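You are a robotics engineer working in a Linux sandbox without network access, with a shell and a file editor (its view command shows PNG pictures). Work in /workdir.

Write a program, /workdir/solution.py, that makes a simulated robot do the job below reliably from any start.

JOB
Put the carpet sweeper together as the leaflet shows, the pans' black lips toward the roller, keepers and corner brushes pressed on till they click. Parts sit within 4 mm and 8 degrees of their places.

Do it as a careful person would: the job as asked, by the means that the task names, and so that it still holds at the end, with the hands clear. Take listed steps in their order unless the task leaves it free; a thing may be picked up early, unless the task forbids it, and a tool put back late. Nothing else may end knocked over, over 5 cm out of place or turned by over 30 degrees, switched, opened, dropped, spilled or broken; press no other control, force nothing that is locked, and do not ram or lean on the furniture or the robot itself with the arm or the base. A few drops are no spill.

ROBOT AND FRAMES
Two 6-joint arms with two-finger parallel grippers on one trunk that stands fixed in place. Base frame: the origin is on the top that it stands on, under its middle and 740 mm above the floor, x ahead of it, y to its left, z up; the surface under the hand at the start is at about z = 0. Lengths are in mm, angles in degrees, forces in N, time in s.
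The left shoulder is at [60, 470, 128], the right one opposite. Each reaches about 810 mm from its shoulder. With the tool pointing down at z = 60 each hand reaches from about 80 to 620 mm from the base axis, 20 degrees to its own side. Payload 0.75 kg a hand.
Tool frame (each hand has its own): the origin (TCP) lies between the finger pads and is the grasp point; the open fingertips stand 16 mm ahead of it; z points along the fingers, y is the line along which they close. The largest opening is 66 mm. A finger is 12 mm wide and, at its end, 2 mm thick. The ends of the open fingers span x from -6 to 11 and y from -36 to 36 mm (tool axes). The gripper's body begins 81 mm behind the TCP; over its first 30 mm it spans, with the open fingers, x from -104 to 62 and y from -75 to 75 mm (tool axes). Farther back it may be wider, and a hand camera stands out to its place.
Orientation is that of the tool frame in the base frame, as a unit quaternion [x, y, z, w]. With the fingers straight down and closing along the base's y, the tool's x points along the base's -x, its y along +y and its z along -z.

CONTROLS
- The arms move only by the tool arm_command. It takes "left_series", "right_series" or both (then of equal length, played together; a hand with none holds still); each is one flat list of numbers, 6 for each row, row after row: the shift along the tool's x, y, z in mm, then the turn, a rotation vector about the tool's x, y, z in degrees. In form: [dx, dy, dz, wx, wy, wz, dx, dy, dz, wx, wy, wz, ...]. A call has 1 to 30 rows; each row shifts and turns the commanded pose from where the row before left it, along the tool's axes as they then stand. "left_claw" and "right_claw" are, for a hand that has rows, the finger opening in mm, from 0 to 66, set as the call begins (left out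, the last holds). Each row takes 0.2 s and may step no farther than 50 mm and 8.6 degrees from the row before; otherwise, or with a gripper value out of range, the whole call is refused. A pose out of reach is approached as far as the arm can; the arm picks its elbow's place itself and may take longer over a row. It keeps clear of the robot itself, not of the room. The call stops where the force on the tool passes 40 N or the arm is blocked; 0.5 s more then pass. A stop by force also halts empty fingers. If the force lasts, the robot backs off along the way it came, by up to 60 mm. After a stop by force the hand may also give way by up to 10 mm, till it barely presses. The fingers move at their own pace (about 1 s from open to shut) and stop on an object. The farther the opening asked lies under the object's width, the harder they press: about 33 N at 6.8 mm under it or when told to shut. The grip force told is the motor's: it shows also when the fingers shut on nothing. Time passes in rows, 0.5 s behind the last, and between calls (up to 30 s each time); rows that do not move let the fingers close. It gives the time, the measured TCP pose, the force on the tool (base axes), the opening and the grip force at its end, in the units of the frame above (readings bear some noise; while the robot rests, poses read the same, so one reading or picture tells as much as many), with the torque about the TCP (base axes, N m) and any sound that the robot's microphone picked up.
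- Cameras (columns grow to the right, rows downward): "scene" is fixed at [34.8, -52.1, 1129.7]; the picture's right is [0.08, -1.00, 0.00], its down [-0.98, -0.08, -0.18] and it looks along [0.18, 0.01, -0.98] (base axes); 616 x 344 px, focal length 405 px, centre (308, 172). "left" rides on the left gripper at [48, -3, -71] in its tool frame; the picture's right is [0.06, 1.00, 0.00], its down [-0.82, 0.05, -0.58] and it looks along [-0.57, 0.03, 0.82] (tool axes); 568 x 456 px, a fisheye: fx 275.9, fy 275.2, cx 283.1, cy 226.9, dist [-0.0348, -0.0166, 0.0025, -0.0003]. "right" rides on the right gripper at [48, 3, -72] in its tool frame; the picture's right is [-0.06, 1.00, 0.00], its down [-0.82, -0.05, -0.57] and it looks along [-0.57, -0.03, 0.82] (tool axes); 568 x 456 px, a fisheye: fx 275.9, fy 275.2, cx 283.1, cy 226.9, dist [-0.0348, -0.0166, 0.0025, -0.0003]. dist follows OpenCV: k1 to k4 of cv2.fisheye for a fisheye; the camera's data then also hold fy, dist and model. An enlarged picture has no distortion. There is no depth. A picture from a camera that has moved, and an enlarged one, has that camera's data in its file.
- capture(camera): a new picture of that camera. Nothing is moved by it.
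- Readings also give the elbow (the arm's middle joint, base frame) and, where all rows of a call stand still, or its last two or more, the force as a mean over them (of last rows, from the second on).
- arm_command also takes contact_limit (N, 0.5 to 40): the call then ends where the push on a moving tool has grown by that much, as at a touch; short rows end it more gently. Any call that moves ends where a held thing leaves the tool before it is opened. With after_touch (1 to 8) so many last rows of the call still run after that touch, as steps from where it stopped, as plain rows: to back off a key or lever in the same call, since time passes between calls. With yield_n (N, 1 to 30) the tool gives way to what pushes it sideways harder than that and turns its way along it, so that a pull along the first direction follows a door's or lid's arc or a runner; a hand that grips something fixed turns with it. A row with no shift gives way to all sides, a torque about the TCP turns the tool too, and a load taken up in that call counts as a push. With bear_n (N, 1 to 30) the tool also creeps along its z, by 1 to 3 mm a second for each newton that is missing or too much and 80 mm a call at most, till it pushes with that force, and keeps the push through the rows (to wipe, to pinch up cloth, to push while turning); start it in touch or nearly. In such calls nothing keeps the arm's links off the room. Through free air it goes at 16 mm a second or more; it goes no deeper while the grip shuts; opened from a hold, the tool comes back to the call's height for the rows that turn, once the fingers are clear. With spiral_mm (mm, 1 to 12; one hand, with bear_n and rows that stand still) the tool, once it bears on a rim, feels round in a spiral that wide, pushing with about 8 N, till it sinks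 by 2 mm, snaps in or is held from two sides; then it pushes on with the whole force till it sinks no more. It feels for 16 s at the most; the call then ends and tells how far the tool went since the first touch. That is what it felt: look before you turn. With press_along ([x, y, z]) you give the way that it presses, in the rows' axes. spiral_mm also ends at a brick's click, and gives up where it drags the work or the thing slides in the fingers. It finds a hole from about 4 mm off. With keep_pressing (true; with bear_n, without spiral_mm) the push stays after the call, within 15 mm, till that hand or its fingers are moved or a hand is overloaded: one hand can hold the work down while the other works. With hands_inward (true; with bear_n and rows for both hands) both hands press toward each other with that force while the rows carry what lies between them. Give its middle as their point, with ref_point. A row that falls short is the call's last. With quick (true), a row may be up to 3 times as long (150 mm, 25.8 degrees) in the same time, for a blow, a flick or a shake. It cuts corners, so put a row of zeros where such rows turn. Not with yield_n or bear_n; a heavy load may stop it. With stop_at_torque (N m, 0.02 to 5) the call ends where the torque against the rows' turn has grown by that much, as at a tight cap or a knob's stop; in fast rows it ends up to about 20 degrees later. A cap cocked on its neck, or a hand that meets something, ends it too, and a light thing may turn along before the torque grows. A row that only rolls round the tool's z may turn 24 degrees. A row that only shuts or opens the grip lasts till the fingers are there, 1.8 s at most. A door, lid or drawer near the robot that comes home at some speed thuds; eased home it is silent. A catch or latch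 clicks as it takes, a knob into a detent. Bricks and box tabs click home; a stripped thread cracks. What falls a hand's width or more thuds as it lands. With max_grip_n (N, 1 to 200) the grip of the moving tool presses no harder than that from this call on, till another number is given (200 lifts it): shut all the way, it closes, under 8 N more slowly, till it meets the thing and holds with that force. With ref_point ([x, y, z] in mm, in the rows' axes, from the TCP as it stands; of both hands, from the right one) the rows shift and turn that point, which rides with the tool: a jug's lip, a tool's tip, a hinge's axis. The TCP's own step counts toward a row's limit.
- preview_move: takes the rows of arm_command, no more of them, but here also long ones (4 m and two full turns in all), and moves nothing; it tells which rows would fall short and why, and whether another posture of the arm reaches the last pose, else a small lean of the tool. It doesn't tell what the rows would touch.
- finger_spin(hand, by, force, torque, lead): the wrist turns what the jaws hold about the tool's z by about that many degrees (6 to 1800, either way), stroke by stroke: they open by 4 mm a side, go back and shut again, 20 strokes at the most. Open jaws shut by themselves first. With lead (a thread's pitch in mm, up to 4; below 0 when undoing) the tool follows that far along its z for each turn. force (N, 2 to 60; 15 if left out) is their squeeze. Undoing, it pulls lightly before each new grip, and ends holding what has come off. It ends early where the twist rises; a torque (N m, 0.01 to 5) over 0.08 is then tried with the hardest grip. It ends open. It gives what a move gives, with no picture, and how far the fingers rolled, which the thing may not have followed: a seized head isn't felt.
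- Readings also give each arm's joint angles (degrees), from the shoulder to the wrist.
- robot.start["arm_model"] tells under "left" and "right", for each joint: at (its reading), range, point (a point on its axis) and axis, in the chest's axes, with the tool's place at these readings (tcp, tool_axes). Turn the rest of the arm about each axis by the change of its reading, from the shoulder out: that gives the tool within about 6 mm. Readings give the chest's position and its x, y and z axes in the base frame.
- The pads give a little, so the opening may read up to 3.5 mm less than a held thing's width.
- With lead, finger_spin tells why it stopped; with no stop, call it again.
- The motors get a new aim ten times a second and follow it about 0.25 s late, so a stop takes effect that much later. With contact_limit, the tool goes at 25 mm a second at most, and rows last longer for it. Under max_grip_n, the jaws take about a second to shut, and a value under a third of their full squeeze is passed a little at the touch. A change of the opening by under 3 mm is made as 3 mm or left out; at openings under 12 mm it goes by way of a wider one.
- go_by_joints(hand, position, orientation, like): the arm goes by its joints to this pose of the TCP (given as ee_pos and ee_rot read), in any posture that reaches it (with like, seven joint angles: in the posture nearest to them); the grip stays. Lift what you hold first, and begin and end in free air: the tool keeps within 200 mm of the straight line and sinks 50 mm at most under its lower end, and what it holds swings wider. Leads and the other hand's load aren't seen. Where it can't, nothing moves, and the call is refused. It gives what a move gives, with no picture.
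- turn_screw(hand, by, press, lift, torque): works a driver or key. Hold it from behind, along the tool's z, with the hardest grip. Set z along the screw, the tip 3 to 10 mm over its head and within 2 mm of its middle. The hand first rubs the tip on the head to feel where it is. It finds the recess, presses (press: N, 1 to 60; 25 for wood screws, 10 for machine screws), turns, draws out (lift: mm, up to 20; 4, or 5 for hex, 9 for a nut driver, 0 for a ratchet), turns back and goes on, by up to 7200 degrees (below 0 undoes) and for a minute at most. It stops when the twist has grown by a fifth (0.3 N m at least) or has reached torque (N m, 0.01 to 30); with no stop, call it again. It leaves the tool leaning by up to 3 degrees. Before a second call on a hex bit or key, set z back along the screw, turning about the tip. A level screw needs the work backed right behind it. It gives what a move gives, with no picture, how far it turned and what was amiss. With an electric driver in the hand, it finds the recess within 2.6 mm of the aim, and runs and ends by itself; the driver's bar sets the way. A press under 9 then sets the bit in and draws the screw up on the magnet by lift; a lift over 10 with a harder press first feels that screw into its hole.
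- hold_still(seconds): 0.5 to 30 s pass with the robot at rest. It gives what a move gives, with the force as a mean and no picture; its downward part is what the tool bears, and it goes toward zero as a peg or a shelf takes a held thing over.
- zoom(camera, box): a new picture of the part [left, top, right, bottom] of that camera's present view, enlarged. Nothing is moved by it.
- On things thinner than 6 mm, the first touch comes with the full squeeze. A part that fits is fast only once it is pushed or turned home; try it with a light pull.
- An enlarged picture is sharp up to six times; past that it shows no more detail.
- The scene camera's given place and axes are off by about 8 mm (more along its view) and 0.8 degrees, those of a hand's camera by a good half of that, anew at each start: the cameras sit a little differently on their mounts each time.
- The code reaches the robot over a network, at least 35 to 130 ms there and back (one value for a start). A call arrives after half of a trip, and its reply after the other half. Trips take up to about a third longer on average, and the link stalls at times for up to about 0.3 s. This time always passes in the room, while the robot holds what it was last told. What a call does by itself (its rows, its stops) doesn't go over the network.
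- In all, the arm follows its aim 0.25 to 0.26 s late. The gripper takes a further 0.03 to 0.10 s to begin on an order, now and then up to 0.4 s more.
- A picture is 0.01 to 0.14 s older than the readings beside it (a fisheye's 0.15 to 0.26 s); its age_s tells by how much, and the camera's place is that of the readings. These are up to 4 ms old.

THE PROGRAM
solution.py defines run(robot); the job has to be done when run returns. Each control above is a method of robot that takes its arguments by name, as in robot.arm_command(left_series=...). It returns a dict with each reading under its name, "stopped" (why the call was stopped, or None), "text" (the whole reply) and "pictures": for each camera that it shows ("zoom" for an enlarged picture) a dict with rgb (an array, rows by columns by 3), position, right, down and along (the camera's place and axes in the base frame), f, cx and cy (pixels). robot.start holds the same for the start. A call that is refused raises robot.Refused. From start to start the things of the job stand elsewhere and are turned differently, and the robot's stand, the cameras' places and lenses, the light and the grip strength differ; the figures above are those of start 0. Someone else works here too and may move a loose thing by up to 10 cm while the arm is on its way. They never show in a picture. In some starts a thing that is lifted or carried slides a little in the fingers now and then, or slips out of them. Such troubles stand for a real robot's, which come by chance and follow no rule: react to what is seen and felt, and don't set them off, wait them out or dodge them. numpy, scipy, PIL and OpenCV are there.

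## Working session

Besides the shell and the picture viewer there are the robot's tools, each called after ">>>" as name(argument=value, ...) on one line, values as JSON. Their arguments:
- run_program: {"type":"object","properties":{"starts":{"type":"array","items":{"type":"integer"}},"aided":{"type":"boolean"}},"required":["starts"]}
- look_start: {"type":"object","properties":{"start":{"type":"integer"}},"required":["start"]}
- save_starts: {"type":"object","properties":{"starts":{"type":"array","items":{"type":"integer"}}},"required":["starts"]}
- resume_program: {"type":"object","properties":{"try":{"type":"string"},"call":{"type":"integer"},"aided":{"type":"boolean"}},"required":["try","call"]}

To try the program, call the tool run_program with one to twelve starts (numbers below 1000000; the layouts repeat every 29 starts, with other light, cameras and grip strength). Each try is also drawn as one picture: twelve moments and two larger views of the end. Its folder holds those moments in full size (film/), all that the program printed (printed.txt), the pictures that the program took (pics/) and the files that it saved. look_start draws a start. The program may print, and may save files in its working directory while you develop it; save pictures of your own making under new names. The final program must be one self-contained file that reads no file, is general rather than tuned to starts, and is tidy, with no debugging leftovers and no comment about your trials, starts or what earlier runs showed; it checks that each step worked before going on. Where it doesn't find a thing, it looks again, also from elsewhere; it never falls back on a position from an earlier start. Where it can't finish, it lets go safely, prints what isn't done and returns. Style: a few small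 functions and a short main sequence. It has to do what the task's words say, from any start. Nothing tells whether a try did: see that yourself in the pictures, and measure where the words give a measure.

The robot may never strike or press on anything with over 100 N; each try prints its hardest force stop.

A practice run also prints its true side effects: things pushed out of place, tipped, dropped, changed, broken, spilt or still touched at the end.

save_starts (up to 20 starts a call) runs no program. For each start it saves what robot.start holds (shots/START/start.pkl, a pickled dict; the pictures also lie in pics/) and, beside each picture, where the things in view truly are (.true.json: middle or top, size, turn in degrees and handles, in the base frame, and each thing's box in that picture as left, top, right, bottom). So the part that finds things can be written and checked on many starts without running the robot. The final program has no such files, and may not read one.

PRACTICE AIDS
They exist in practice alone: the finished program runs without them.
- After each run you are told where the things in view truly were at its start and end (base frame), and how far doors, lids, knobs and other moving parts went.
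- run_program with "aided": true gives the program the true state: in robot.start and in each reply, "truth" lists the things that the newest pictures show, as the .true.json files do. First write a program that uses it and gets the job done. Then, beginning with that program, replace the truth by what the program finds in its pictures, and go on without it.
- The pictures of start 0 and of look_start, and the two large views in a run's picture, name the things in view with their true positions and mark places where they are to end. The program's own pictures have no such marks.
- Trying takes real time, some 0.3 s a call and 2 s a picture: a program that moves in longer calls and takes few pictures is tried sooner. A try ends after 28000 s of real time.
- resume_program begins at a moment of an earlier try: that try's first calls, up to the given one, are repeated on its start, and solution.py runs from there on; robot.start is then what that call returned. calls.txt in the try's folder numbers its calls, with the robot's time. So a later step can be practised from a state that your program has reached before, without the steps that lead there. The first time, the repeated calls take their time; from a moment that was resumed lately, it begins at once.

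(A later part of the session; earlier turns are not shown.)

```bash
cd /workdir/dev; cat p3_vision.py
```

```text
# ---------------------------------------------------------------- pictures

WOOD = np.array([0.14, -0.23])  # log red / green and log blue / green of the table top


def ramp(x, low, high):
    return np.clip((x - low) / (high - low), 0, 1)


class Picture:
    """Maps of how much each pixel has of a colour; the table's wood tells the colour cast."""

    def __init__(self, rgb):
        self.smooth = cv2.GaussianBlur(rgb.astype(np.float32), (0, 0), 0.8)
        log = np.log(self.smooth + 4)
        a, b, self.light = log[..., 0] - log[..., 1], log[..., 2] - log[..., 1], log[..., 1]
        wood = (self.light > 4.6) & (self.smooth.max(2) < 250) & (a > 0) & (a < 0.3) & (b < -0.12) & (b > -0.45)
        self.a, self.b, self.cast, self.maps, self.wood_share = a, b, np.zeros(2), {}, wood.mean()
        if wood.any():
            self.balance(np.array([np.median(a[wood]), np.median(b[wood])]) - WOOD)

    def balance(self, cast):
        self.a += self.cast[0] - cast[0]
        self.b += self.cast[1] - cast[1]
        self.cast = cast

    def colour(self, name):
        if name not in self.maps:
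            self.maps[name] = self.colour_map(name).astype(np.float32)
        return self.maps[name]

    def colour_map(self, name):
        a, b, light = self.a, self.b, self.light
        if name == "red":
            return ramp(a + 0.6 * b, 0.08, 0.3)
        if name == "yellow":
            return ramp(-b - 0.8 * a, 0.2, 0.4) * ramp(light, 4.0, 4.5) * ramp(a, -0.15, -0.05)
        if name == "blue":
            return ramp(b - a, 0.3, 0.6)
        if name == "olive":
            return ramp(-b - 1.5 * a, 0.08, 0.19) * ramp(-b, 0, 0.1)
        if name == "white":
            return ramp(light, 4.6, 5.5) * ramp(np.hypot(a, b), 0.2, 0.1)
        if name == "wood":
            return ramp(np.hypot(a - WOOD[0], b - WOOD[1]), 0.16, 0.08) * ramp(light, 4.2, 4.6)
        if name == "bristles":
            return cv2.morphologyEx(self.colour("dark"), cv2.MORPH_CLOSE, np.ones((7, 7)))
        return ramp(light, 5.0, 3.9) * ramp(a, 0.5, 0.25)


class View(Picture):
    """A picture with its camera; `hidden` lists what is known to stand in the way."""

    def __init__(self, picture):
        super().__init__(picture["rgb"])
        self.rgb, self.tone, self.hidden = picture["rgb"], self.smooth + 25, []
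        self.size = np.array(self.rgb.shape[1::-1])
        self.f = np.array([picture["f"], picture.get("fy", picture["f"])])
        self.centre = np.array([picture["cx"], picture["cy"]]) - 0.5
        self.dist = picture.get("dist")
        u, _, v = np.linalg.svd(np.array([picture["right"], picture["down"], picture["along"]]).T)
        self.pose = frame(picture["position"], u @ v)

    def moved(self, change):
        view = copy.copy(self)
        view.pose, view.hidden = change @ self.pose, [(shape, change @ at, margin) for shape, at, margin in self.hidden]
        return view

    def project(self, points):
        """Pixels of points given in the camera's own axes."""
        if self.dist is None:
            return points[:, :2] / np.maximum(points[:, 2:], 1) * self.f + self.centre
        r = np.maximum(norm(points[:, :2]), 1e-9)
        angle = np.arctan2(r, points[:, 2])
        bent = np.minimum(angle, 1.4)
        radius = angle * np.polyval([*self.dist[::-1], 1], bent ** 2)
        return points[:, :2] * (radius / r)[:, None] * self.f + self.centre

    def pixels(self, points):
        return self.project(apply(inv(self.pose), points))

    def rays(self, pixels):
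        """Directions in the base frame in which pixels look."""
        xy = (np.asarray(pixels, float) - self.centre) / self.f
        if self.dist is None:
            return unit(np.c_[xy, np.ones(len(xy))]) @ self.pose[:3, :3].T
        angle = radius = norm(xy)
        for _ in range(6):
            angle = radius / np.polyval([*self.dist[::-1], 1], np.minimum(angle, 1.4) ** 2)
        return np.c_[unit(xy) * np.sin(angle)[:, None], np.cos(angle)] @ self.pose[:3, :3].T

    def on_level(self, pixels, z):
        rays, eye = self.rays(pixels), self.pose[:3, 3]
        return eye + rays * ((z - eye[2]) / np.minimum(rays[:, 2], -1e-3))[:, None]

    def shows(self, pixels, border=4):
        inside = ((pixels > border) & (pixels < self.size - 1 - border)).all(1)
        return inside if self.dist is None else inside & (norm(pixels - self.centre) < 280 - border)


def sample(image, pixels):
    pixels = pixels.astype(np.float32)
    return cv2.remap(image, pixels[..., 0], pixels[..., 1], cv2.INTER_LINEAR, borderMode=cv2.BORDER_REPLICATE)


# ---------------------------------------------------------------- fitting a shape to pictures

class Edges:
    """Those edge points of a shape at a pose that a view shows, and how they move with the pose."""

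    def __init__(self, shape, pose, view, others):
        self.view = view
        eye = apply(inv(pose), view.pose[:3, 3])
        sight = unit(eye - shape.p)
        face_a, face_b = (sight * shape.a).sum(1), (sight * shape.b).sum(1)
        keep = np.where(shape.sharp, np.maximum(face_a, face_b) > 0.08, face_a * face_b < 0)
        keep &= view.shows(view.pixels(apply(pose, shape.p))) & ~(shape.marked & (norm(eye) > 235))
        i = np.flatnonzero(keep)
        i = i[::len(i) // 900 + 1]
        i = i[~shape.hides(shape.p[i], eye)]
        for other, at, margin in others + view.hidden:
            i = i[~other.hides(apply(inv(at) @ pose, shape.p[i]), apply(inv(at), view.pose[:3, 3]), margin)]
        self.points, self.colour = shape.p[i], shape.colour[i]
        self.crease = np.minimum(face_a[i], face_b[i]) > 0.08
        up = pose[2, :3]
        a_leads = np.where(self.crease, (shape.a[i] - shape.b[i]) @ up > 0, face_a[i] > face_b[i])[:, None]
        main, second = np.where(a_leads, shape.a[i], shape.b[i]), np.where(a_leads, shape.b[i], shape.a[i])
        self.lit = self.crease & ((main - second) @ up > 0.45) | shape.marked[i]
        outward = unit(np.cross(shape.t[i], sight[i]))
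        along_main = main * (main * second).sum(1)[:, None] - second
        outward *= -np.sign((outward * along_main).sum(1))[:, None]
        self.outline = ~shape.hides(self.points + 1.5 * outward - 400 * sight[i], eye, colours=self.colour)
        self.fuzz = np.where(self.colour == "bristles", 4, 1)
        self.trust = min(1, 100 / max(len(i), 1)) / self.fuzz ** 2
        self.move(pose)
        along = unit(view.pixels(apply(pose, self.points + 0.1 * shape.t[i])) - self.px)
        self.normal = along[:, ::-1] * [1, -1]
        out = view.pixels(apply(pose, self.points + 0.1 * outward)) - self.px
        self.normal *= np.sign((self.normal * out).sum(1))[:, None]

    def move(self, pose):
        to_camera = inv(self.view.pose) @ pose
        self.px = self.view.project(apply(to_camera, self.points))
        moved = [self.view.project(apply(to_camera @ nudge, self.points)) for nudge in NUDGES]
        self.flow = (np.stack(moved, -1) - self.px[..., None]) / 0.01

    def across(self):
        return np.einsum("nk,nkj->nj", self.normal, self.flow)

    def outline_score(self, changes, blur):
        """For each change of pose, how well the shape's colours end along its outline."""
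        total = np.zeros(len(changes))
        chosen = np.flatnonzero(self.outline)
        chosen = chosen[::len(chosen) // 150 + 1]
        for name in set(self.colour[chosen]) - {"rubber", "steel"}:
            i = chosen[self.colour[chosen] == name]
            key = name, blur
            if key not in self.view.maps:
                self.view.maps[key] = cv2.GaussianBlur(self.view.colour(name), (0, 0), blur)
            px = self.px[i] + np.einsum("nkj,mj->mnk", self.flow[i], changes, optimize=True)
            gap = self.normal[i] * blur
            total += (sample(self.view.maps[key], px - gap) - sample(self.view.maps[key], px + gap)).sum(1)
        return total / max(len(chosen), 1)

    def find_steps(self, reach):
        """Along each normal: where the picture changes as that edge would make it, and how clearly."""
        self.offsets = np.arange(-reach - 2, reach + 2.1, 0.5)
        line = self.px[:, None] + self.normal[:, None] * self.offsets[:, None]
        side = self.normal[:, None, ::-1] * [1.5, -1.5]
        tone = sum(sample(self.view.tone, line + k * side) for k in (-1, 0, 1)) / 3
        change = np.gradient(tone, axis=1) * 2
        rise, steep = norm(change), norm(change / tone)
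        member = np.ones_like(steep)
        for name in set(self.colour) - {"rubber", "steel"}:
            member[self.colour == name] = sample(self.view.colour(name), line[self.colour == name])
        inner, outer = np.roll(member, 3, 1), np.roll(member, -3, 1)
        weight = steep / (steep + 0.06) * ramp(steep, 0.015, 0.035) * (0.3 + 0.7 * ramp(inner, 0, 0.6))
        weight *= np.where(self.outline[:, None] & (inner < outer - 0.05), 0.2, 1)
        weight *= np.where(self.lit[:, None] & (change.sum(2) > 0), 0.3, 1)
        before, after = np.roll(rise, 1, 1), np.roll(rise, -1, 1)
        self.weight = weight * (rise >= before) * (rise > after) * (np.abs(self.offsets) <= reach)
        self.place = self.offsets + 0.25 * (before - after) / np.minimum(before - 2 * rise + after, -1e-6)

    def step_score(self, changes, blur):
        near = np.exp(-0.5 * ((self.offsets[:, None] - self.offsets) / blur) ** 2).astype(np.float32)
        i = np.arange(len(self.px))[::len(self.px) // 300 + 1]
        table = (self.weight[i, None, :] * near).max(2) / self.fuzz[i, None] ** 2
        index = np.rint((changes @ self.across()[i].T - self.offsets[0]) * 2).astype(int)
        return table[np.arange(len(i)), index.clip(0, len(self.offsets) - 1)].mean(1)

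    def nearest_steps(self, change, width):
        miss = (self.place - (self.across() @ change)[:, None]) / self.fuzz[:, None]
        weight = self.weight * np.exp(-0.5 * (miss / width) ** 2)
        rows, best = np.arange(len(miss)), weight.argmax(1)
        return self.place[rows, best], weight[rows, best]


BIAS = 0.5
NUDGES = [step(0.01 * v) for v in np.eye(6)]


def search(score, edge_sets, mean, spread, prior, blurs):
    """Narrows a cloud of pose changes down on the best score; the picture is blurred to match the cloud."""
    across = np.vstack([e.across() for e in edge_sets])
    cov = np.diag(spread ** 2)
    for _ in range(8):
        cloud = RNG.multivariate_normal(mean, cov, 500, method="eigh")
        width = np.sqrt(np.median(np.einsum("ni,ij,nj->n", across, cov, across)))
        blur = min(blurs, key=lambda b: abs(np.log(2.5 * b / max(width, 0.1))))
        value = sum(score(e, cloud, blur) for e in edge_sets) - 0.004 * (((cloud - prior[0]) / prior[1]) ** 2).sum(1)
        best = cloud[np.argsort(-value)[:40]]
        mean, cov = best.mean(0), 0.85 * np.cov(best.T) + 0.15 * cov
    return mean


def fit(shape, guess, spread, views, others=(), rough=True):
    """The pose near the guess at which the shape matches the views, and the share of its edges that are found.

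    The spread tells how far the guess may be off, along and about the shape's axes."""
    spread, others, pose = np.asarray(spread, float), list(others), guess

    def look():
        return [e for e in (Edges(shape, pose, view, others) for view in views) if len(e.px) >= 8]

    for scale in (1.0, 0.4) if rough else ():
        sets = [e for e in look() if e.outline.sum() >= 8]
        if sets:
            prior = unstep(inv(pose) @ guess), spread
            pose = pose @ step(search(Edges.outline_score, sets, np.zeros(6), scale * spread, prior, (1.5, 3, 6, 12)))
    for reach in (7, 3):
        sets = look()
        if not sets:
            return guess, 0.0
        for e in sets:
            e.find_steps(reach)
        back, change = unstep(inv(pose) @ guess), np.zeros(6)
        across = np.vstack([e.across() for e in sets])
        if reach > 3:
            cloud = np.minimum(spread, 2.5 / np.sqrt((across ** 2).mean(0) + 1e-9))
            change = search(Edges.step_score, sets, change, cloud, (back, spread), (0.7, 1.2, 2))
        # Glare and blur make a thing look fatter or thinner; that is solved for as well, lest it pass for distance.
        across = np.c_[across, np.concatenate([e.outline * e.fuzz for e in sets])]
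        trust, firmness = np.concatenate([e.trust for e in sets]), np.r_[spread, BIAS] ** -2
        for width in (1.5, 1.2, 1.0, 0.8, 0.8):
            place, weight = map(np.concatenate, zip(*[e.nearest_steps(change, width) for e in sets]))
            weighted = across.T * weight * trust
            change = np.linalg.solve(weighted @ across + np.diag(firmness), weighted @ place + np.r_[back, 0] * firmness)[:6]
        pose = pose @ step(change)
    return pose, float((weight > 0.15).sum() / max(len(weight), 20))
```

```bash
cd /workdir/dev; cat p4_kin.py p5_arm.py p6_cal.py
```

```text
# ---------------------------------------------------------------- the arms' geometry

SIDE = {"left": 1, "right": -1}
UPPER, FORE, HAND = np.array([59.5, 0, 300.0]), 300.0, 199.7
LIMITS = np.array([[-170, -100, 22, -170, 12, -170], [170, 68, 174, 170, 122, 170]])
STIFFNESS = np.array([4.8, 4.8, 4.0, 1.2, 1.2, 1.2])  # N m per degree that a joint is held back


def shoulder(side):
    return np.array([60.0, 470.0 * SIDE[side], 128.0])


def links(side, q):
    """The frames behind each of the six joints; the last one is the tool's."""
    T, frames = frame(shoulder(side)), []
    for move in (turn(z=q[0]), turn(y=q[1]), frame(UPPER) @ turn(y=q[2]), shift(z=FORE) @ turn(z=q[3]),
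                 turn(y=q[4]), turn(z=q[5]) @ shift(z=HAND)):
        T = T @ move
        frames.append(T)
    return frames


def forward(side, q):
    return links(side, q)[-1]


def wrist_from_shoulder(side, tools):
    return tools[..., :3, 3] - HAND * tools[..., :3, 2] - shoulder(side)


def joints_for(side, tools):
    """The joint angles (elbow up) for tool poses; the arm is stretched if a pose lies too far out."""
    x, y, z = np.moveaxis(wrist_from_shoulder(side, tools), -1, 0)
    out, upper, crank = np.hypot(x, y), norm(UPPER), np.arctan2(UPPER[0], UPPER[2])
    bend = np.arccos(np.clip((out ** 2 + z ** 2 - upper ** 2 - FORE ** 2) / (2 * upper * FORE), -1, 1))
    slope = np.arctan2(out, z) - np.arctan2(FORE * np.sin(bend), upper + FORE * np.cos(bend)) + bend
    swing = np.arctan2(y, x)
    along = np.stack([np.cos(swing) * np.sin(slope), np.sin(swing) * np.sin(slope), np.cos(slope)], -1)
    across = np.stack([-np.sin(swing), np.cos(swing), 0 * swing], -1)
    R = np.stack([np.cross(across, along), across, along], -2) @ tools[..., :3, :3]
    return np.degrees(np.stack([swing, slope - bend - crank, bend + crank, np.arctan2(R[..., 1, 2], R[..., 0, 2]),
                                np.arccos(R[..., 2, 2].clip(-1, 1)), np.arctan2(R[..., 2, 1], -R[..., 2, 0])], -1))


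def strain(side, tools):
    """How ill an arm is suited to work at tool poses: 0 is easy, 100 and more is out of the question."""
    q = joints_for(side, tools)
    reach = norm(wrist_from_shoulder(side, tools) + 40 * UP)
    elbow = UPPER[0] * np.cos(np.radians(q[..., 1])) + UPPER[2] * np.sin(np.radians(q[..., 1]))
    overhang = np.maximum(elbow * np.sin(np.radians(q[..., 0])) * SIDE[side], -elbow / 2) * (elbow < 0)
    room = np.minimum(q - LIMITS[0], LIMITS[1] - q).min(-1)
    return (3 * ramp(reach, 520, 590) ** 2 + ramp(room, 20, 5) + ramp(overhang, 0, 50)
            + 100 * ((reach > 590) | (room < 5) | (overhang > 50)))


def within_reach(side, tool, reach=580):
    """The pose, drawn back towards the shoulder as far as the arm needs it."""
    while norm(wrist := wrist_from_shoulder(side, tool)) > reach:
        tool = shift(*-3 * unit(wrist[:2])) @ tool
    return tool


def downward(p, yaw=0.0, pitch=0.0, roll=0.0):
    """A tool pose with the fingers down; at yaw 0 the camera is on the robot's side of them."""
    return frame(p) @ turn(z=yaw) @ turn(y=180) @ turn(y=pitch) @ turn(x=roll)


def facing(side, target, depth, lean=0.0, sway=0.0, spin=0.0):
    """A tool pose from which the hand's camera sees a point."""
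    pose = frame(target) @ turn(z=heading(target - shoulder(side))) @ turn(y=180 - lean) @ turn(x=sway) @ turn(z=spin)
    return within_reach(side, pose @ shift(-15, 0, -depth), 560)


# ---------------------------------------------------------------- moving an arm

class Setback(Exception):
    """A step did not come off; the reason is the message."""


class Lost(Setback):
    """A setback after which a part has to be looked for."""


class GiveUp(Exception):
    """The job cannot be finished; the reason is the message."""


def offset(tool, goal, point):
    """How far a point of the hand has to go to a goal, and its turn about the vertical as the way of a part's end."""
    return np.r_[apply(goal, point) - apply(tool, point), 1.6 * unstep(goal @ inv(tool))[5]]


class Arm:
    """One arm, spoken to in true poses: it makes up for the joints' offsets and friction."""

    def __init__(self, robot, side):
        self.robot, self.side, self.reading = robot, side, robot.start
        self.offsets, self.mount = np.zeros(6), np.zeros(6)
        first = View(robot.start["pictures"][side])
        self.camera, self.cast, self.wood_share = inv(self.read_pose()) @ first.pose, first.cast, first.wood_share
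        self.command, self.tied = self.read_pose(), False
        self.learnt, self.heard, self.asked = np.zeros((3, 6)), "", OPEN
        self.load, self.held = None, None  # the part in the fingers, and its pose in the tool's axes

    def note(self, reply):
        self.reading = reply
        self.heard += reply.get("heard") or ""
        if DEBUG and reply.get("heard"): print('  HEARD', reply["heard"])

    def read_pose(self):
        rotation = Rotation.from_quat(self.reading[self.side + "_ee_rot"]).as_matrix()
        return frame(self.reading[self.side + "_ee_pos"], rotation)

    def joints(self):
        return joints_for(self.side, self.read_pose()) + self.offsets

    def tool(self):
        return forward(self.side, self.joints())

    def opening(self):
        return self.reading[self.side + "_opening"]

    def holds(self):
        return self.asked == 0 and self.opening() > 1.5

    def eye(self, read_joints):
        return forward(self.side, read_joints + self.offsets) @ step(self.mount) @ self.camera

    def look(self):
        view = View(self.robot.capture(camera=self.side)["pictures"][self.side])
        if view.wood_share > self.wood_share:
            self.cast, self.wood_share = view.cast, view.wood_share
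        view.balance(self.cast)
        view.read_joints, view.opening = joints_for(self.side, self.read_pose()), self.opening()
        return self.place_view(view)

    def place_view(self, view):
        view.pose, view.tool = self.eye(view.read_joints), forward(self.side, view.read_joints + self.offsets)
        view.hidden = [(FINGER, view.tool @ side @ shift(y=view.opening / 2), 1.0) for side in (np.eye(4), MIRROR)]
        return view

    def aim(self, q, way):
        """The command that brings the joints to q, each going its way (1, -1, or 0 to stay stuck)."""
        out = norm(forward(self.side, q)[:2, 3] - shoulder(self.side)[:2])
        sag = np.array([0, -0.0024 * out, -0.5, 0, 0, 0])
        friction = np.array([0.22, 0.1 + 0.0013 * out, 0.6, 0.22, 0.25, 0.3])
        learnt = np.where(way == 0, self.learnt[1:].mean(0), self.learnt[way, range(6)])
        return forward(self.side, q - self.offsets + sag + friction * way + learnt)

    def tie(self):
        """Makes the command known, after a start or a stop; where that is refused, it is done after the next move."""
        self.command, self.tied = self.read_pose(), False
        with contextlib.suppress(self.robot.Refused):
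            self.note(self.robot.go_by_joints(hand=self.side, position=self.command[:3, 3].tolist(),
                                              orientation=self.reading[self.side + "_ee_rot"]))
            self.tied = True

    def send(self, poses, opening=None, **options):
        rows = []
        for pose in poses:
            change = unstep(inv(self.command) @ pose)
            pieces = int(max(norm(change[:3]) / 48, norm(change[3:]) / 8.3)) + 1
            for left in range(pieces, 0, -1):
                rows.append(unstep(inv(self.command) @ pose) / left)
                self.command = self.command @ step(rows[-1])
        if opening is not None:
            options[self.side + "_claw"] = self.asked = float(opening)
        for i in range(0, len(rows), 30):
            series = {self.side + "_series": np.ravel(rows[i:i + 30]).tolist()}
            self.note(self.robot.arm_command(**series, **options))
            if reason := self.reading["stopped"] or "out of reach" in self.reading["text"] and "out of reach":
                self.tie()
                raise Setback(reason)
        if not self.tied:
            self.tie()

    def follow(self, path, learn=True, rest=False, **options):
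        """Moves through a list of joint angles."""
        ways = np.diff([self.joints(), *path], axis=0)
        ways = (np.sign(ways) * (np.abs(ways) > 0.02)).astype(int)
        poses = [self.aim(q, way) for q, way in zip(path, ways)]
        self.send(poses + poses[-1:] * (1 + rest) + [self.aim(path[-1], 0 * ways[-1])] * rest, **options)
        if learn:
            self.learnt[ways[-1], range(6)] += 0.25 * np.clip(path[-1] - self.joints(), -0.5, 0.5)

    def route(self, start, goal, pace=35.0):
        """Joint angles from pose to pose: straight if they are near, else swinging round the shoulder."""
        a, b = joints_for(self.side, start), joints_for(self.side, goal)
        length = norm(goal[:3, 3] - start[:3, 3])
        count = int(max(length / pace, np.abs(b - a).max() / 7)) + 1
        path = []
        for f in np.arange(1, count + 1) / count:
            pose = forward(self.side, a + f * (b - a))
            first = 0 if length < 150 else 2
            pose[first:3, 3] = (start + f * (goal - start))[first:3, 3]
            path.append(joints_for(self.side, pose).clip(*LIMITS))
        return path

    def move(self, *goals, pace=35.0, **options):
        poses = [self.tool(), *goals]
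        self.follow([q for a, b in zip(poses, poses[1:]) for q in self.route(a, b, pace)], **options)

    def effects(self, point):
        """How a point of the hand shifts, and the hand turns about the vertical, per degree of each joint."""
        q, tool = self.joints(), self.tool()
        return np.array([offset(tool, forward(self.side, q + 0.1 * joint), point) / 0.1 for joint in np.eye(6)])

    def nudge(self, error, point, joints):
        """The change of these joints that takes up an error; without the shoulder, the height is left as it is."""
        rows = [0, 1, 2, 3] if 1 in joints else [0, 1, 3]
        effect, change = self.effects(point)[joints][:, rows], np.zeros(6)
        change[joints] = np.linalg.solve(effect @ effect.T + 0.05 * np.eye(len(joints)), effect @ error[rows])
        change[joints] *= np.abs(change[joints]) * norm(effect) > 0.3
        return change

    def settle(self, goal, point, tolerance=0.5):
        """Brings a point of the hand to where the goal has it, in small steps of the wrist, which sticks least."""
        for _ in range(8):
            error = offset(self.tool(), goal, point)
            level = abs(error[2]) < 2 * tolerance
            if level and max(norm(error[:2]), abs(error[3])) < tolerance:
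                return
            if norm(error) > 4.5:
                self.move(goal, rest=True)
            else:
                self.follow([self.joints() + self.nudge(error, point, [1, 3, 4, 5][int(level):])], rest=True)

    def lower(self, drop, point):
        """Goes straight down, or till the hand or its load meets something.

        The shoulder alone leads at first, as joints that break loose one after the other would swerve."""
        q, first = self.joints(), self.nudge(np.array([0, 0, -min(drop, 8), 0]), point, [1, 3, 4, 5])
        rest = self.route(forward(self.side, q + first), shift(z=-drop) @ self.tool(), 4) if drop > 8 else []
        try:
            self.follow([q + first * f for f in (0.3, 0.65, 1)] + rest, learn=False, contact_limit=10)
        except Setback as why:
            if DEBUG: print('  touch', self.reading[self.side + '_force'])

    def press(self, force):
        """Pushes straight down with the fingertips, and eases off again."""
        q, lean = self.joints(), -force * np.degrees(self.effects(FINGERTIPS)[:, 2]) / 1000 / STIFFNESS
        for shares in ((0.4, 0.8, 1, 1, 1), (0.5, 0.15)):
            self.send([self.aim(q + share * lean, np.zeros(6, int)) for share in shares])
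            if DEBUG: print('  push', force, offset(forward(self.side, q), self.tool(), FINGERTIPS).round(1), self.reading[self.side + '_force'])

    def set_fingers(self, opening):
        self.send([self.command], opening)


# ---------------------------------------------------------------- calibration

def outlines(view, mask, z, least=12):
    """For each patch of a mask, its outline as it would lie on a level."""
    contours, _ = cv2.findContours(mask.astype(np.uint8), cv2.RETR_EXTERNAL, cv2.CHAIN_APPROX_NONE)
    return [view.on_level(c[:, 0], z) for c in contours if cv2.contourArea(c) >= least]


def rectangle(points):
    """Middle, heading of the long side, length and width of the smallest rectangle round points."""
    middle, (a, b), angle = cv2.minAreaRect(points[:, :2].astype(np.float32))
    return np.array(middle), angle + 90 * (b > a), max(a, b), min(a, b)


def find_housing(view):
    """The housing's pose in a view that shows a good part of it, or None."""
    best, best_share = None, 0.4
    for points in outlines(view, view.colour("red") > 0.5, 30, 300):
        middle, angle, length, width = rectangle(points)
        if 150 < length < 420 and 100 < middle[0] < 560 and abs(middle[1]) < 350:
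            for quarter in (0, 90):
                guess = shift(*middle) @ turn(z=wrap(angle + quarter, 180))
                pose, share = fit(HOUSING, guess, [25, 25, 12, 1.5, 1.5, 5], [view])
                if share > best_share:
                    best, best_share = shift(*pose[:2, 3]) @ turn(z=heading(pose[:2, 0])), share
    return best


def fit_mount(arm, views):
    """Where the camera sits on the hand, from the open fingers' ends in its pictures."""
    end = FINGER_END + [0, OPEN / 2, 0]
    ends = Shape(1.0, dark=[end, end * [1, -1, 1]])
    ends.keep(ends.p[:, 2] > -19)
    for view in views:
        view.pose, view.hidden = arm.camera, []
    pose, share = max((fit(ends, np.eye(4), [5, 5, 5, 0.5, 0.5, 0.5], views) for _ in range(3)), key=lambda f: f[1])
    arm.mount = unstep(inv(pose))
    return pose, share


def solve_offsets(sightings, fingers, housing):
    """Sets the arms' offsets so that all sightings of the housing agree; gives its pose and their misses."""
    arms = list(fingers)

    def use(x):
        for arm, part in zip(arms, x[3:].reshape(-1, 12)):
            arm.offsets, arm.mount = part[:6], part[6:]
        return shift(*x[:2]) @ turn(z=x[2])

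    def misses(x):
        back = inv(use(x))
        return np.array([unstep(back @ arm.eye(q) @ seen) * [1, 1, 1, 3, 3, 3] for arm, q, seen in sightings])

    def cost(x):
        return np.concatenate([misses(x).ravel() / 0.5] + [
            np.r_[arm.offsets / 3, arm.mount / [6, 6, 6, 0.6, 0.6, 0.6],
                  unstep(step(arm.mount) @ fingers[arm]) / [0.3, 0.2, 0.4, 0.7, 0.7, 0.4]] for arm in arms])

    start = np.concatenate([housing[:2, 3], [heading(housing[:2, 0])]] + [np.r_[a.offsets, a.mount] for a in arms])
    x = least_squares(cost, start, loss="soft_l1", f_scale=2, x_scale="jac", max_nfev=25).x
    return use(x), norm(misses(x))


SIGHTS = [(15, 0, 0, 200), (30, 15, -45, 140), (5, -15, -95, 130), (0, 0, -40, 110), (5, 15, 20, 140),
          (30, 0, 80, 130), (20, -20, 30, 190)]  # lean, sway, spin and depth of the looks at the housing


def sight_housing(arm, housing):
    """Looks at the housing from several sides; gives the sightings and where the fingers show."""
    sightings, views, sign = [], [], SIDE[arm.side]
    for lean, sway, spin, depth in SIGHTS:
        arm.move(facing(arm.side, apply(housing, [0, 0, 30]), depth, lean, sign * sway, sign * spin))
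        views.append(arm.look())
        pose, share = fit(HOUSING, housing, [20, 20, 12, 3, 3, 4], views[-1:])
        if share > 0.5:
            sightings.append((arm, views[-1].read_joints, inv(views[-1].pose) @ pose))
            housing = shift(*pose[:2, 3]) @ turn(z=heading(pose[:2, 0]))
    return sightings, fit_mount(arm, views[::2])[0]
```

```bash
cd /workdir/dev; cat p7_find.py p8_plan.py
```

```text
# ---------------------------------------------------------------- finding the parts

CELL, CORNER, EXTENT = 2.0, np.array([-120.0, -740.0]), np.array([820.0, 1400.0])  # the mapped part of the table
GRID = np.stack(np.meshgrid(*(np.arange(a, a + b, CELL) for a, b in zip(CORNER, EXTENT)), 0, indexing="ij"), -1)[:, :, 0]
LOOK_ALIKE = {"dark": "bristles", "olive": "yellow"}


@dataclasses.dataclass(eq=False)
class Part:
    kind: Kind
    pose: np.ndarray
    seat: int = None  # which of its kind's seats it lies in
    clicked: bool = False


def from_above(views, colour, level):
    """How much of a colour the views show at each cell of the table; the view from most nearly above counts most."""
    points, total, weights = (GRID + np.multiply.outer(level, UP)).reshape(-1, 3), 0, 1e-5
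    for view in views:
        clear = 1 - silhouette(view, view.hidden)
        clear[int(0.66 * len(clear)):] = 0
        pixels = view.pixels(points)
        weight = (unit(view.pose[:3, 3] - points)[:, 2] ** 24 * view.shows(pixels)).reshape(GRID.shape[:2])
        pixels = pixels.reshape(*weight.shape, 2)
        weight *= sample(cv2.erode(clear, np.ones((11, 11))), pixels)
        total, weights = total + weight * sample(view.colour(colour), pixels), weights + weight
    return (total / weights).astype(np.float32)


def painted(size, outlines):
    """A mask with the convex hull of each set of points (column, row) filled in."""
    mask = np.zeros(size, np.uint8)
    for points in outlines:
        cv2.fillConvexPoly(mask, cv2.convexHull((8 * points).clip(-3e4, 3e4).astype(np.int32)), 1, shift=3)
    return mask


def silhouette(view, things):
    return painted(view.size[::-1], [view.pixels(apply(at, points)) for shape, at, _ in things for points in shape.solids])


def footprint(kind, pose, half=56):
    """The patch of colour which a part in this pose makes from above, cell by cell."""
    cells = np.moveaxis(np.mgrid[-half:half + 1, -half:half + 1, -1:0], 0, -1).reshape(-1, 3) * CELL
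    mask = kind.shape.shows(kind.colour, apply(inv(pose), cells), apply(inv(pose), 1000 * UP))
    return mask.reshape(2 * half + 1, -1).astype(np.float32), cells[mask, :2].mean(0)


def patches(kind, colours):
    """Where a map of its colour looks like a kind of part, clearest first: for each place the poses to try."""
    best, trials = -1, []
    for rest in kind.rests:
        mask, middle = footprint(kind, rest)
        poses = [turn(z=yaw) @ shift(*-middle) @ rest for yaw in range(0, 180, 5 if kind.long else 20)]
        masks = [footprint(kind, pose)[0] for pose in poses]
        rings = [cv2.dilate(mask, np.ones((9, 9))) - mask for mask in masks]
        answers = np.array([cv2.filter2D(colours, -1, a / a.sum() - b / b.sum()) for a, b in zip(masks, rings)])
        best = np.maximum(best, answers.max(0))
        flips = (0, 180) if kind is PAN or rest is not kind.rests[0] else (0,)
        trials += [(answers.argmax(0), turn(z=flip) @ poses) for flip in flips]
    peaks = map(tuple, np.argwhere((best == ndimage.maximum_filter(best, 21)) & (best > 0.15)))
    for cell in sorted(peaks, key=lambda cell: -best[cell]):
        yield [shift(*GRID[cell]) @ poses[which[cell]] for which, poses in trials]


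def best_views(views, point, count=2):
    """The views that show a point from nearest."""
    def shown(view):
        clear = not any(s.hides(apply(inv(at), [point]), apply(inv(at), view.pose[:3, 3]), 5)[0]
                        for s, at, _ in view.hidden)
        return clear and view.shows(view.pixels([point]), 15)[0]
    return sorted(filter(shown, views), key=lambda view: norm(view.pose[:3, 3] - point))[:count]


def likeness(kind, pose, views, housing):
    """How well the pixels of a part's colour go along with those that it should cover in the views (up to 1)."""
    seen, drawn = [0, 1, 0, 1], [0, 0, 1, 1]
    for view in views:
        near = cv2.dilate(silhouette(view, [(kind.shape, pose, 0)]), np.ones((9, 9))) > silhouette(view, view.hidden)
        pixels, eye = np.argwhere(near)[::near.sum() // 2000 + 1], view.pose[:3, 3]
        far = eye + 1000 * view.rays(pixels[:, ::-1])
        covered = HOUSING.crossings(apply(inv(housing), far), apply(inv(housing), eye)).max(1)
        seen += list(view.colour(kind.colour)[tuple(pixels.T)])
        drawn += list(kind.shape.shows(kind.colour, apply(inv(pose), far), apply(inv(pose), eye), covered))
    return np.corrcoef(seen, drawn)[0, 1]


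def recognise(bench, kind, poses, views):
    """How well a part of this kind explains a patch, and the pose in which it does so best."""
    views, best = best_views(views, poses[0][:3, 3]), (0.0, poses[0])
    on_housing = bench.over_housing(poses[0][:3, 3])
    heights, moves, turns = ((6, 26, 46), (7, 7, 8), (7, 7, 6)) if on_housing else ((4,), (5, 5, 0.8), (1, 1, 4))
    for guess in (shift(z=height) @ pose for pose in poses for height in heights):
        pose, share = fit(kind.shape, guess, kind.spread(guess, moves, turns), views, bench.things() if on_housing else ())
        score = share * likeness(kind, pose, views, bench.housing)
        if score > best[0]:
            best = score, pose
    return best


def spot(bench, kind, views):
    """Adds the missing parts of a kind that the views show to the bench."""
    known = [apply(part.pose, points) for part in bench.parts for points in part.kind.shape.solids
             if part.kind.colour in (kind.colour, LOOK_ALIKE.get(kind.colour))]
    taken = painted(GRID.shape[:2], [(points[:, :2] - CORNER)[:, ::-1] / CELL for points in known])
    colours = from_above(views, kind.colour, kind.level + 25 * bench.over_housing(GRID))
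    colours *= 1 - cv2.dilate(taken, np.ones((7, 7)))
    places = (poses for poses in patches(kind, colours) if bench.may_lie_at(poses[0][:3, 3]))
    for poses in itertools.islice(places, 16):
        if all(norm(poses[0][:2, 3] - part.pose[:2, 3]) > 20 for part in bench.of(kind)):
            score, pose = recognise(bench, kind, poses, views)
            if DEBUG: print(' spot', kind.name, round(float(score), 2), pose[:3, 3].round().tolist())
            if score > 0.3 and all(norm(pose[:2, 3] - part.pose[:2, 3]) > 20 for part in bench.of(kind)):
                bench.parts.append(Part(kind, pose))
            if len(bench.of(kind)) == len(kind.seats):
                return
DEBUG=0


# ---------------------------------------------------------------- choosing grips and ways

class Relief:
    """How high things stand over each square millimetre of the table, and within three margins round it."""

    MARGINS = ((1, 100.0), (3, 1.0), (8, 0.4))  # each with the cost of coming that near

    def __init__(self, solids, wall):
        heights, self.wall = np.zeros(EXTENT.astype(int), np.float32), wall
        slices = [(z, points[points[:, 2] > z - 1]) for points in solids for z in np.unique(points[:, 2].round())]
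        for z, points in sorted(slices, key=lambda piece: piece[0]):
            outline = cv2.convexHull((8 * (points[:, :2] - CORNER))[:, ::-1].astype(np.int32))
            cv2.fillConvexPoly(heights, outline, z, shift=3)
        discs = (cv2.getStructuringElement(cv2.MORPH_ELLIPSE, (2 * m - 1,) * 2) for m, _ in self.MARGINS)
        self.heights = [cv2.dilate(heights, disc) + min(m, 2) - 1 for disc, (m, _) in zip(discs, self.MARGINS)]

    def crowding(self, points):
        """The cost of having clouds of points where they are; far out it counts on walls."""
        x, y, z = np.moveaxis(points, -1, 0)
        cell = tuple(np.moveaxis((points[..., :2] - CORNER).round().clip(0, EXTENT - 1).astype(int), -1, 0))
        near = sum(cost * (z < heights[cell]).any(-1) for heights, (_, cost) in zip(self.heights, self.MARGINS))
        return near + np.maximum(np.maximum(x - self.wall, np.abs(y) - 560), 0).max(-1) / 25


def efforts(kind, holds, pose, relief, gap):
    """For each arm and grip, what it costs to hold the part at this pose, and with which of the part's turns."""
    tools = pose @ kind.turns[:, None] @ np.array([grip.tool for grip in holds])
    tilt = np.degrees(np.arccos(-tools[..., 2, 2].clip(-1, 1)))
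    camera_height = tools[..., 2, :3] @ [48, 0, -71]
    cost = (tilt / 25) ** 2 + 100 * (tilt > 53) + (86 - camera_height) / 50 + [grip.cost for grip in holds]
    cost += (tools[..., 2, 1] / 0.13) ** 2 + 100 * (np.abs(tools[..., 2, 1]) > 0.68)
    for i, j in np.argwhere(cost < 100):
        cost[i, j] += relief.crowding(apply(tools[i, j], hand_points(round(holds[j].width + 2 * gap), True)))
    cost = np.array([cost + strain(side, tools) for side in SIDE])
    return cost.min(1), cost.argmin(1)


def free_spots(kind, relief, wood):
    """Roomy poses for a part on bare table that both arms may reach, at all headings."""
    bare = wood & (relief.heights[0][::int(CELL), ::int(CELL)] < 2)
    room = CELL * cv2.distanceTransform(bare.astype(np.uint8), cv2.DIST_L2, 5)
    for rest, yaw in itertools.product(kind.rests[not kind.stands:], range(0, 360, 30)):
        places = RNG.uniform([90, -220], [280, 220], (150, 2))
        outline = apply(turn(z=yaw) @ rest, kind.shape.p[::5])[:, :2]
        free = room[tuple(((places[:, None] + outline - CORNER) / CELL).astype(int).T)].min(0)
        worth = np.minimum(free, 45) - np.abs(places[:, 1]) / 6 - 100 * (free < 12)
        yield from (shift(*places[i]) @ turn(z=yaw) @ rest for i in np.argsort(-worth)[:2] if free[i] >= 12)


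def easiest(relief, side, tools, costs, opening):
    """The one of the tool poses that costs least, strain and crowding counted in."""
    crowding = [relief.crowding(apply(tool, hand_points(opening))) for tool in tools]
    return tools[np.argmin(costs + crowding + strain(side, tools))]


def slants(point, leans):
    """Poses at a point with z pointing down, at all headings and these leans, and the cost of each lean."""
    yaws, leans = np.array(list(itertools.product(range(0, 360, 15), leans))).T
    return np.array([downward(point, yaw, lean) for yaw, lean in zip(yaws, leans)]), leans


Leg = collections.namedtuple("Leg", "side part grip goal landing final choice")
REGRIP = 4.0  # the cost of putting a part down on the way


def plan(bench, kind, seat, shunned):
    """The first leg of the easiest way to bring a loose part to a seat, by way of the table if need be."""
    def links(takes):
        return np.array([[take + put for put, _ in ends] for take, _ in takes])

    parts = [part for part in bench.loose(kind) if bench.over_housing(part.pose[:3, 3])] or bench.loose(kind)
    starts = [efforts(kind, kind.grips, part.pose, bench.relief(part), GAP) for part in parts]
    starts = [(cost + shunned, turns) for cost, turns in starts]
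    goals = [bench.housing @ kind.seats[seat]]
    ends = [efforts(kind, kind.grips, goals[0], bench.relief(*parts), GAP / 3)]
    lands = [0]  # for each goal, the one in which the part ends when it is let go there
    if links(starts).min() > REGRIP + 1:
        relief = bench.relief()
        goals += free_spots(kind, relief, bench.wood)
        sideways = [j for j, goal in enumerate(goals) if kind.tipped is not None and abs(goal[2, 2]) < 0.1]
        lands = [*range(len(goals)), *sideways]
        goals += [goals[j] @ kind.tipped for j in sideways]
        ends += [efforts(kind, kind.grips, goal, relief, GAP) for goal in goals[1:]]
    between = links(ends).min((2, 3))[lands] + REGRIP
    onward = np.r_[0, between[1:, 0]]
    onward = np.minimum(onward, (between + onward).min(1))
    total = links(starts) + onward[:, None, None]
    i, j, arm, g = np.unravel_index(total.argmin(), total.shape)
    if total.min() >= 100:
        raise Setback(f"there is no way to take hold of the {kind.name} where it lies")
    first, last = kind.turns[starts[i][1][arm, g]], kind.turns[ends[j][1][arm, g]]
    if DEBUG: print(' plan', list(SIDE)[arm], g, 'cost', round(starts[i][0][arm,g],1), round(ends[j][0][arm,g],1), round(onward[j],1), 'to', unstep(goals[j]).round())
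    grip, spin = kind.grips[g]._replace(tool=first @ kind.grips[g].tool), last @ inv(first)
    return Leg(list(SIDE)[arm], parts[i], grip, goals[j] @ spin, goals[lands[j]] @ spin, j == 0, (arm, g))


def resting_place(bench, arm, origin):
    """Where to leave the held part: on bare table if the grip allows it, else where it came from."""
    kind, relief, places = arm.load.kind, bench.relief(arm.load), [(20, origin)]
    for spot in free_spots(kind, relief, bench.wood):
        costs, turns = efforts(kind, [Grip(inv(arm.held), arm.opening())], spot, relief, GAP)
        mine = list(SIDE).index(arm.side), 0
        places.append((costs[mine], spot @ kind.turns[turns[mine]]))
    return min(places, key=lambda place: place[0])[1]
```

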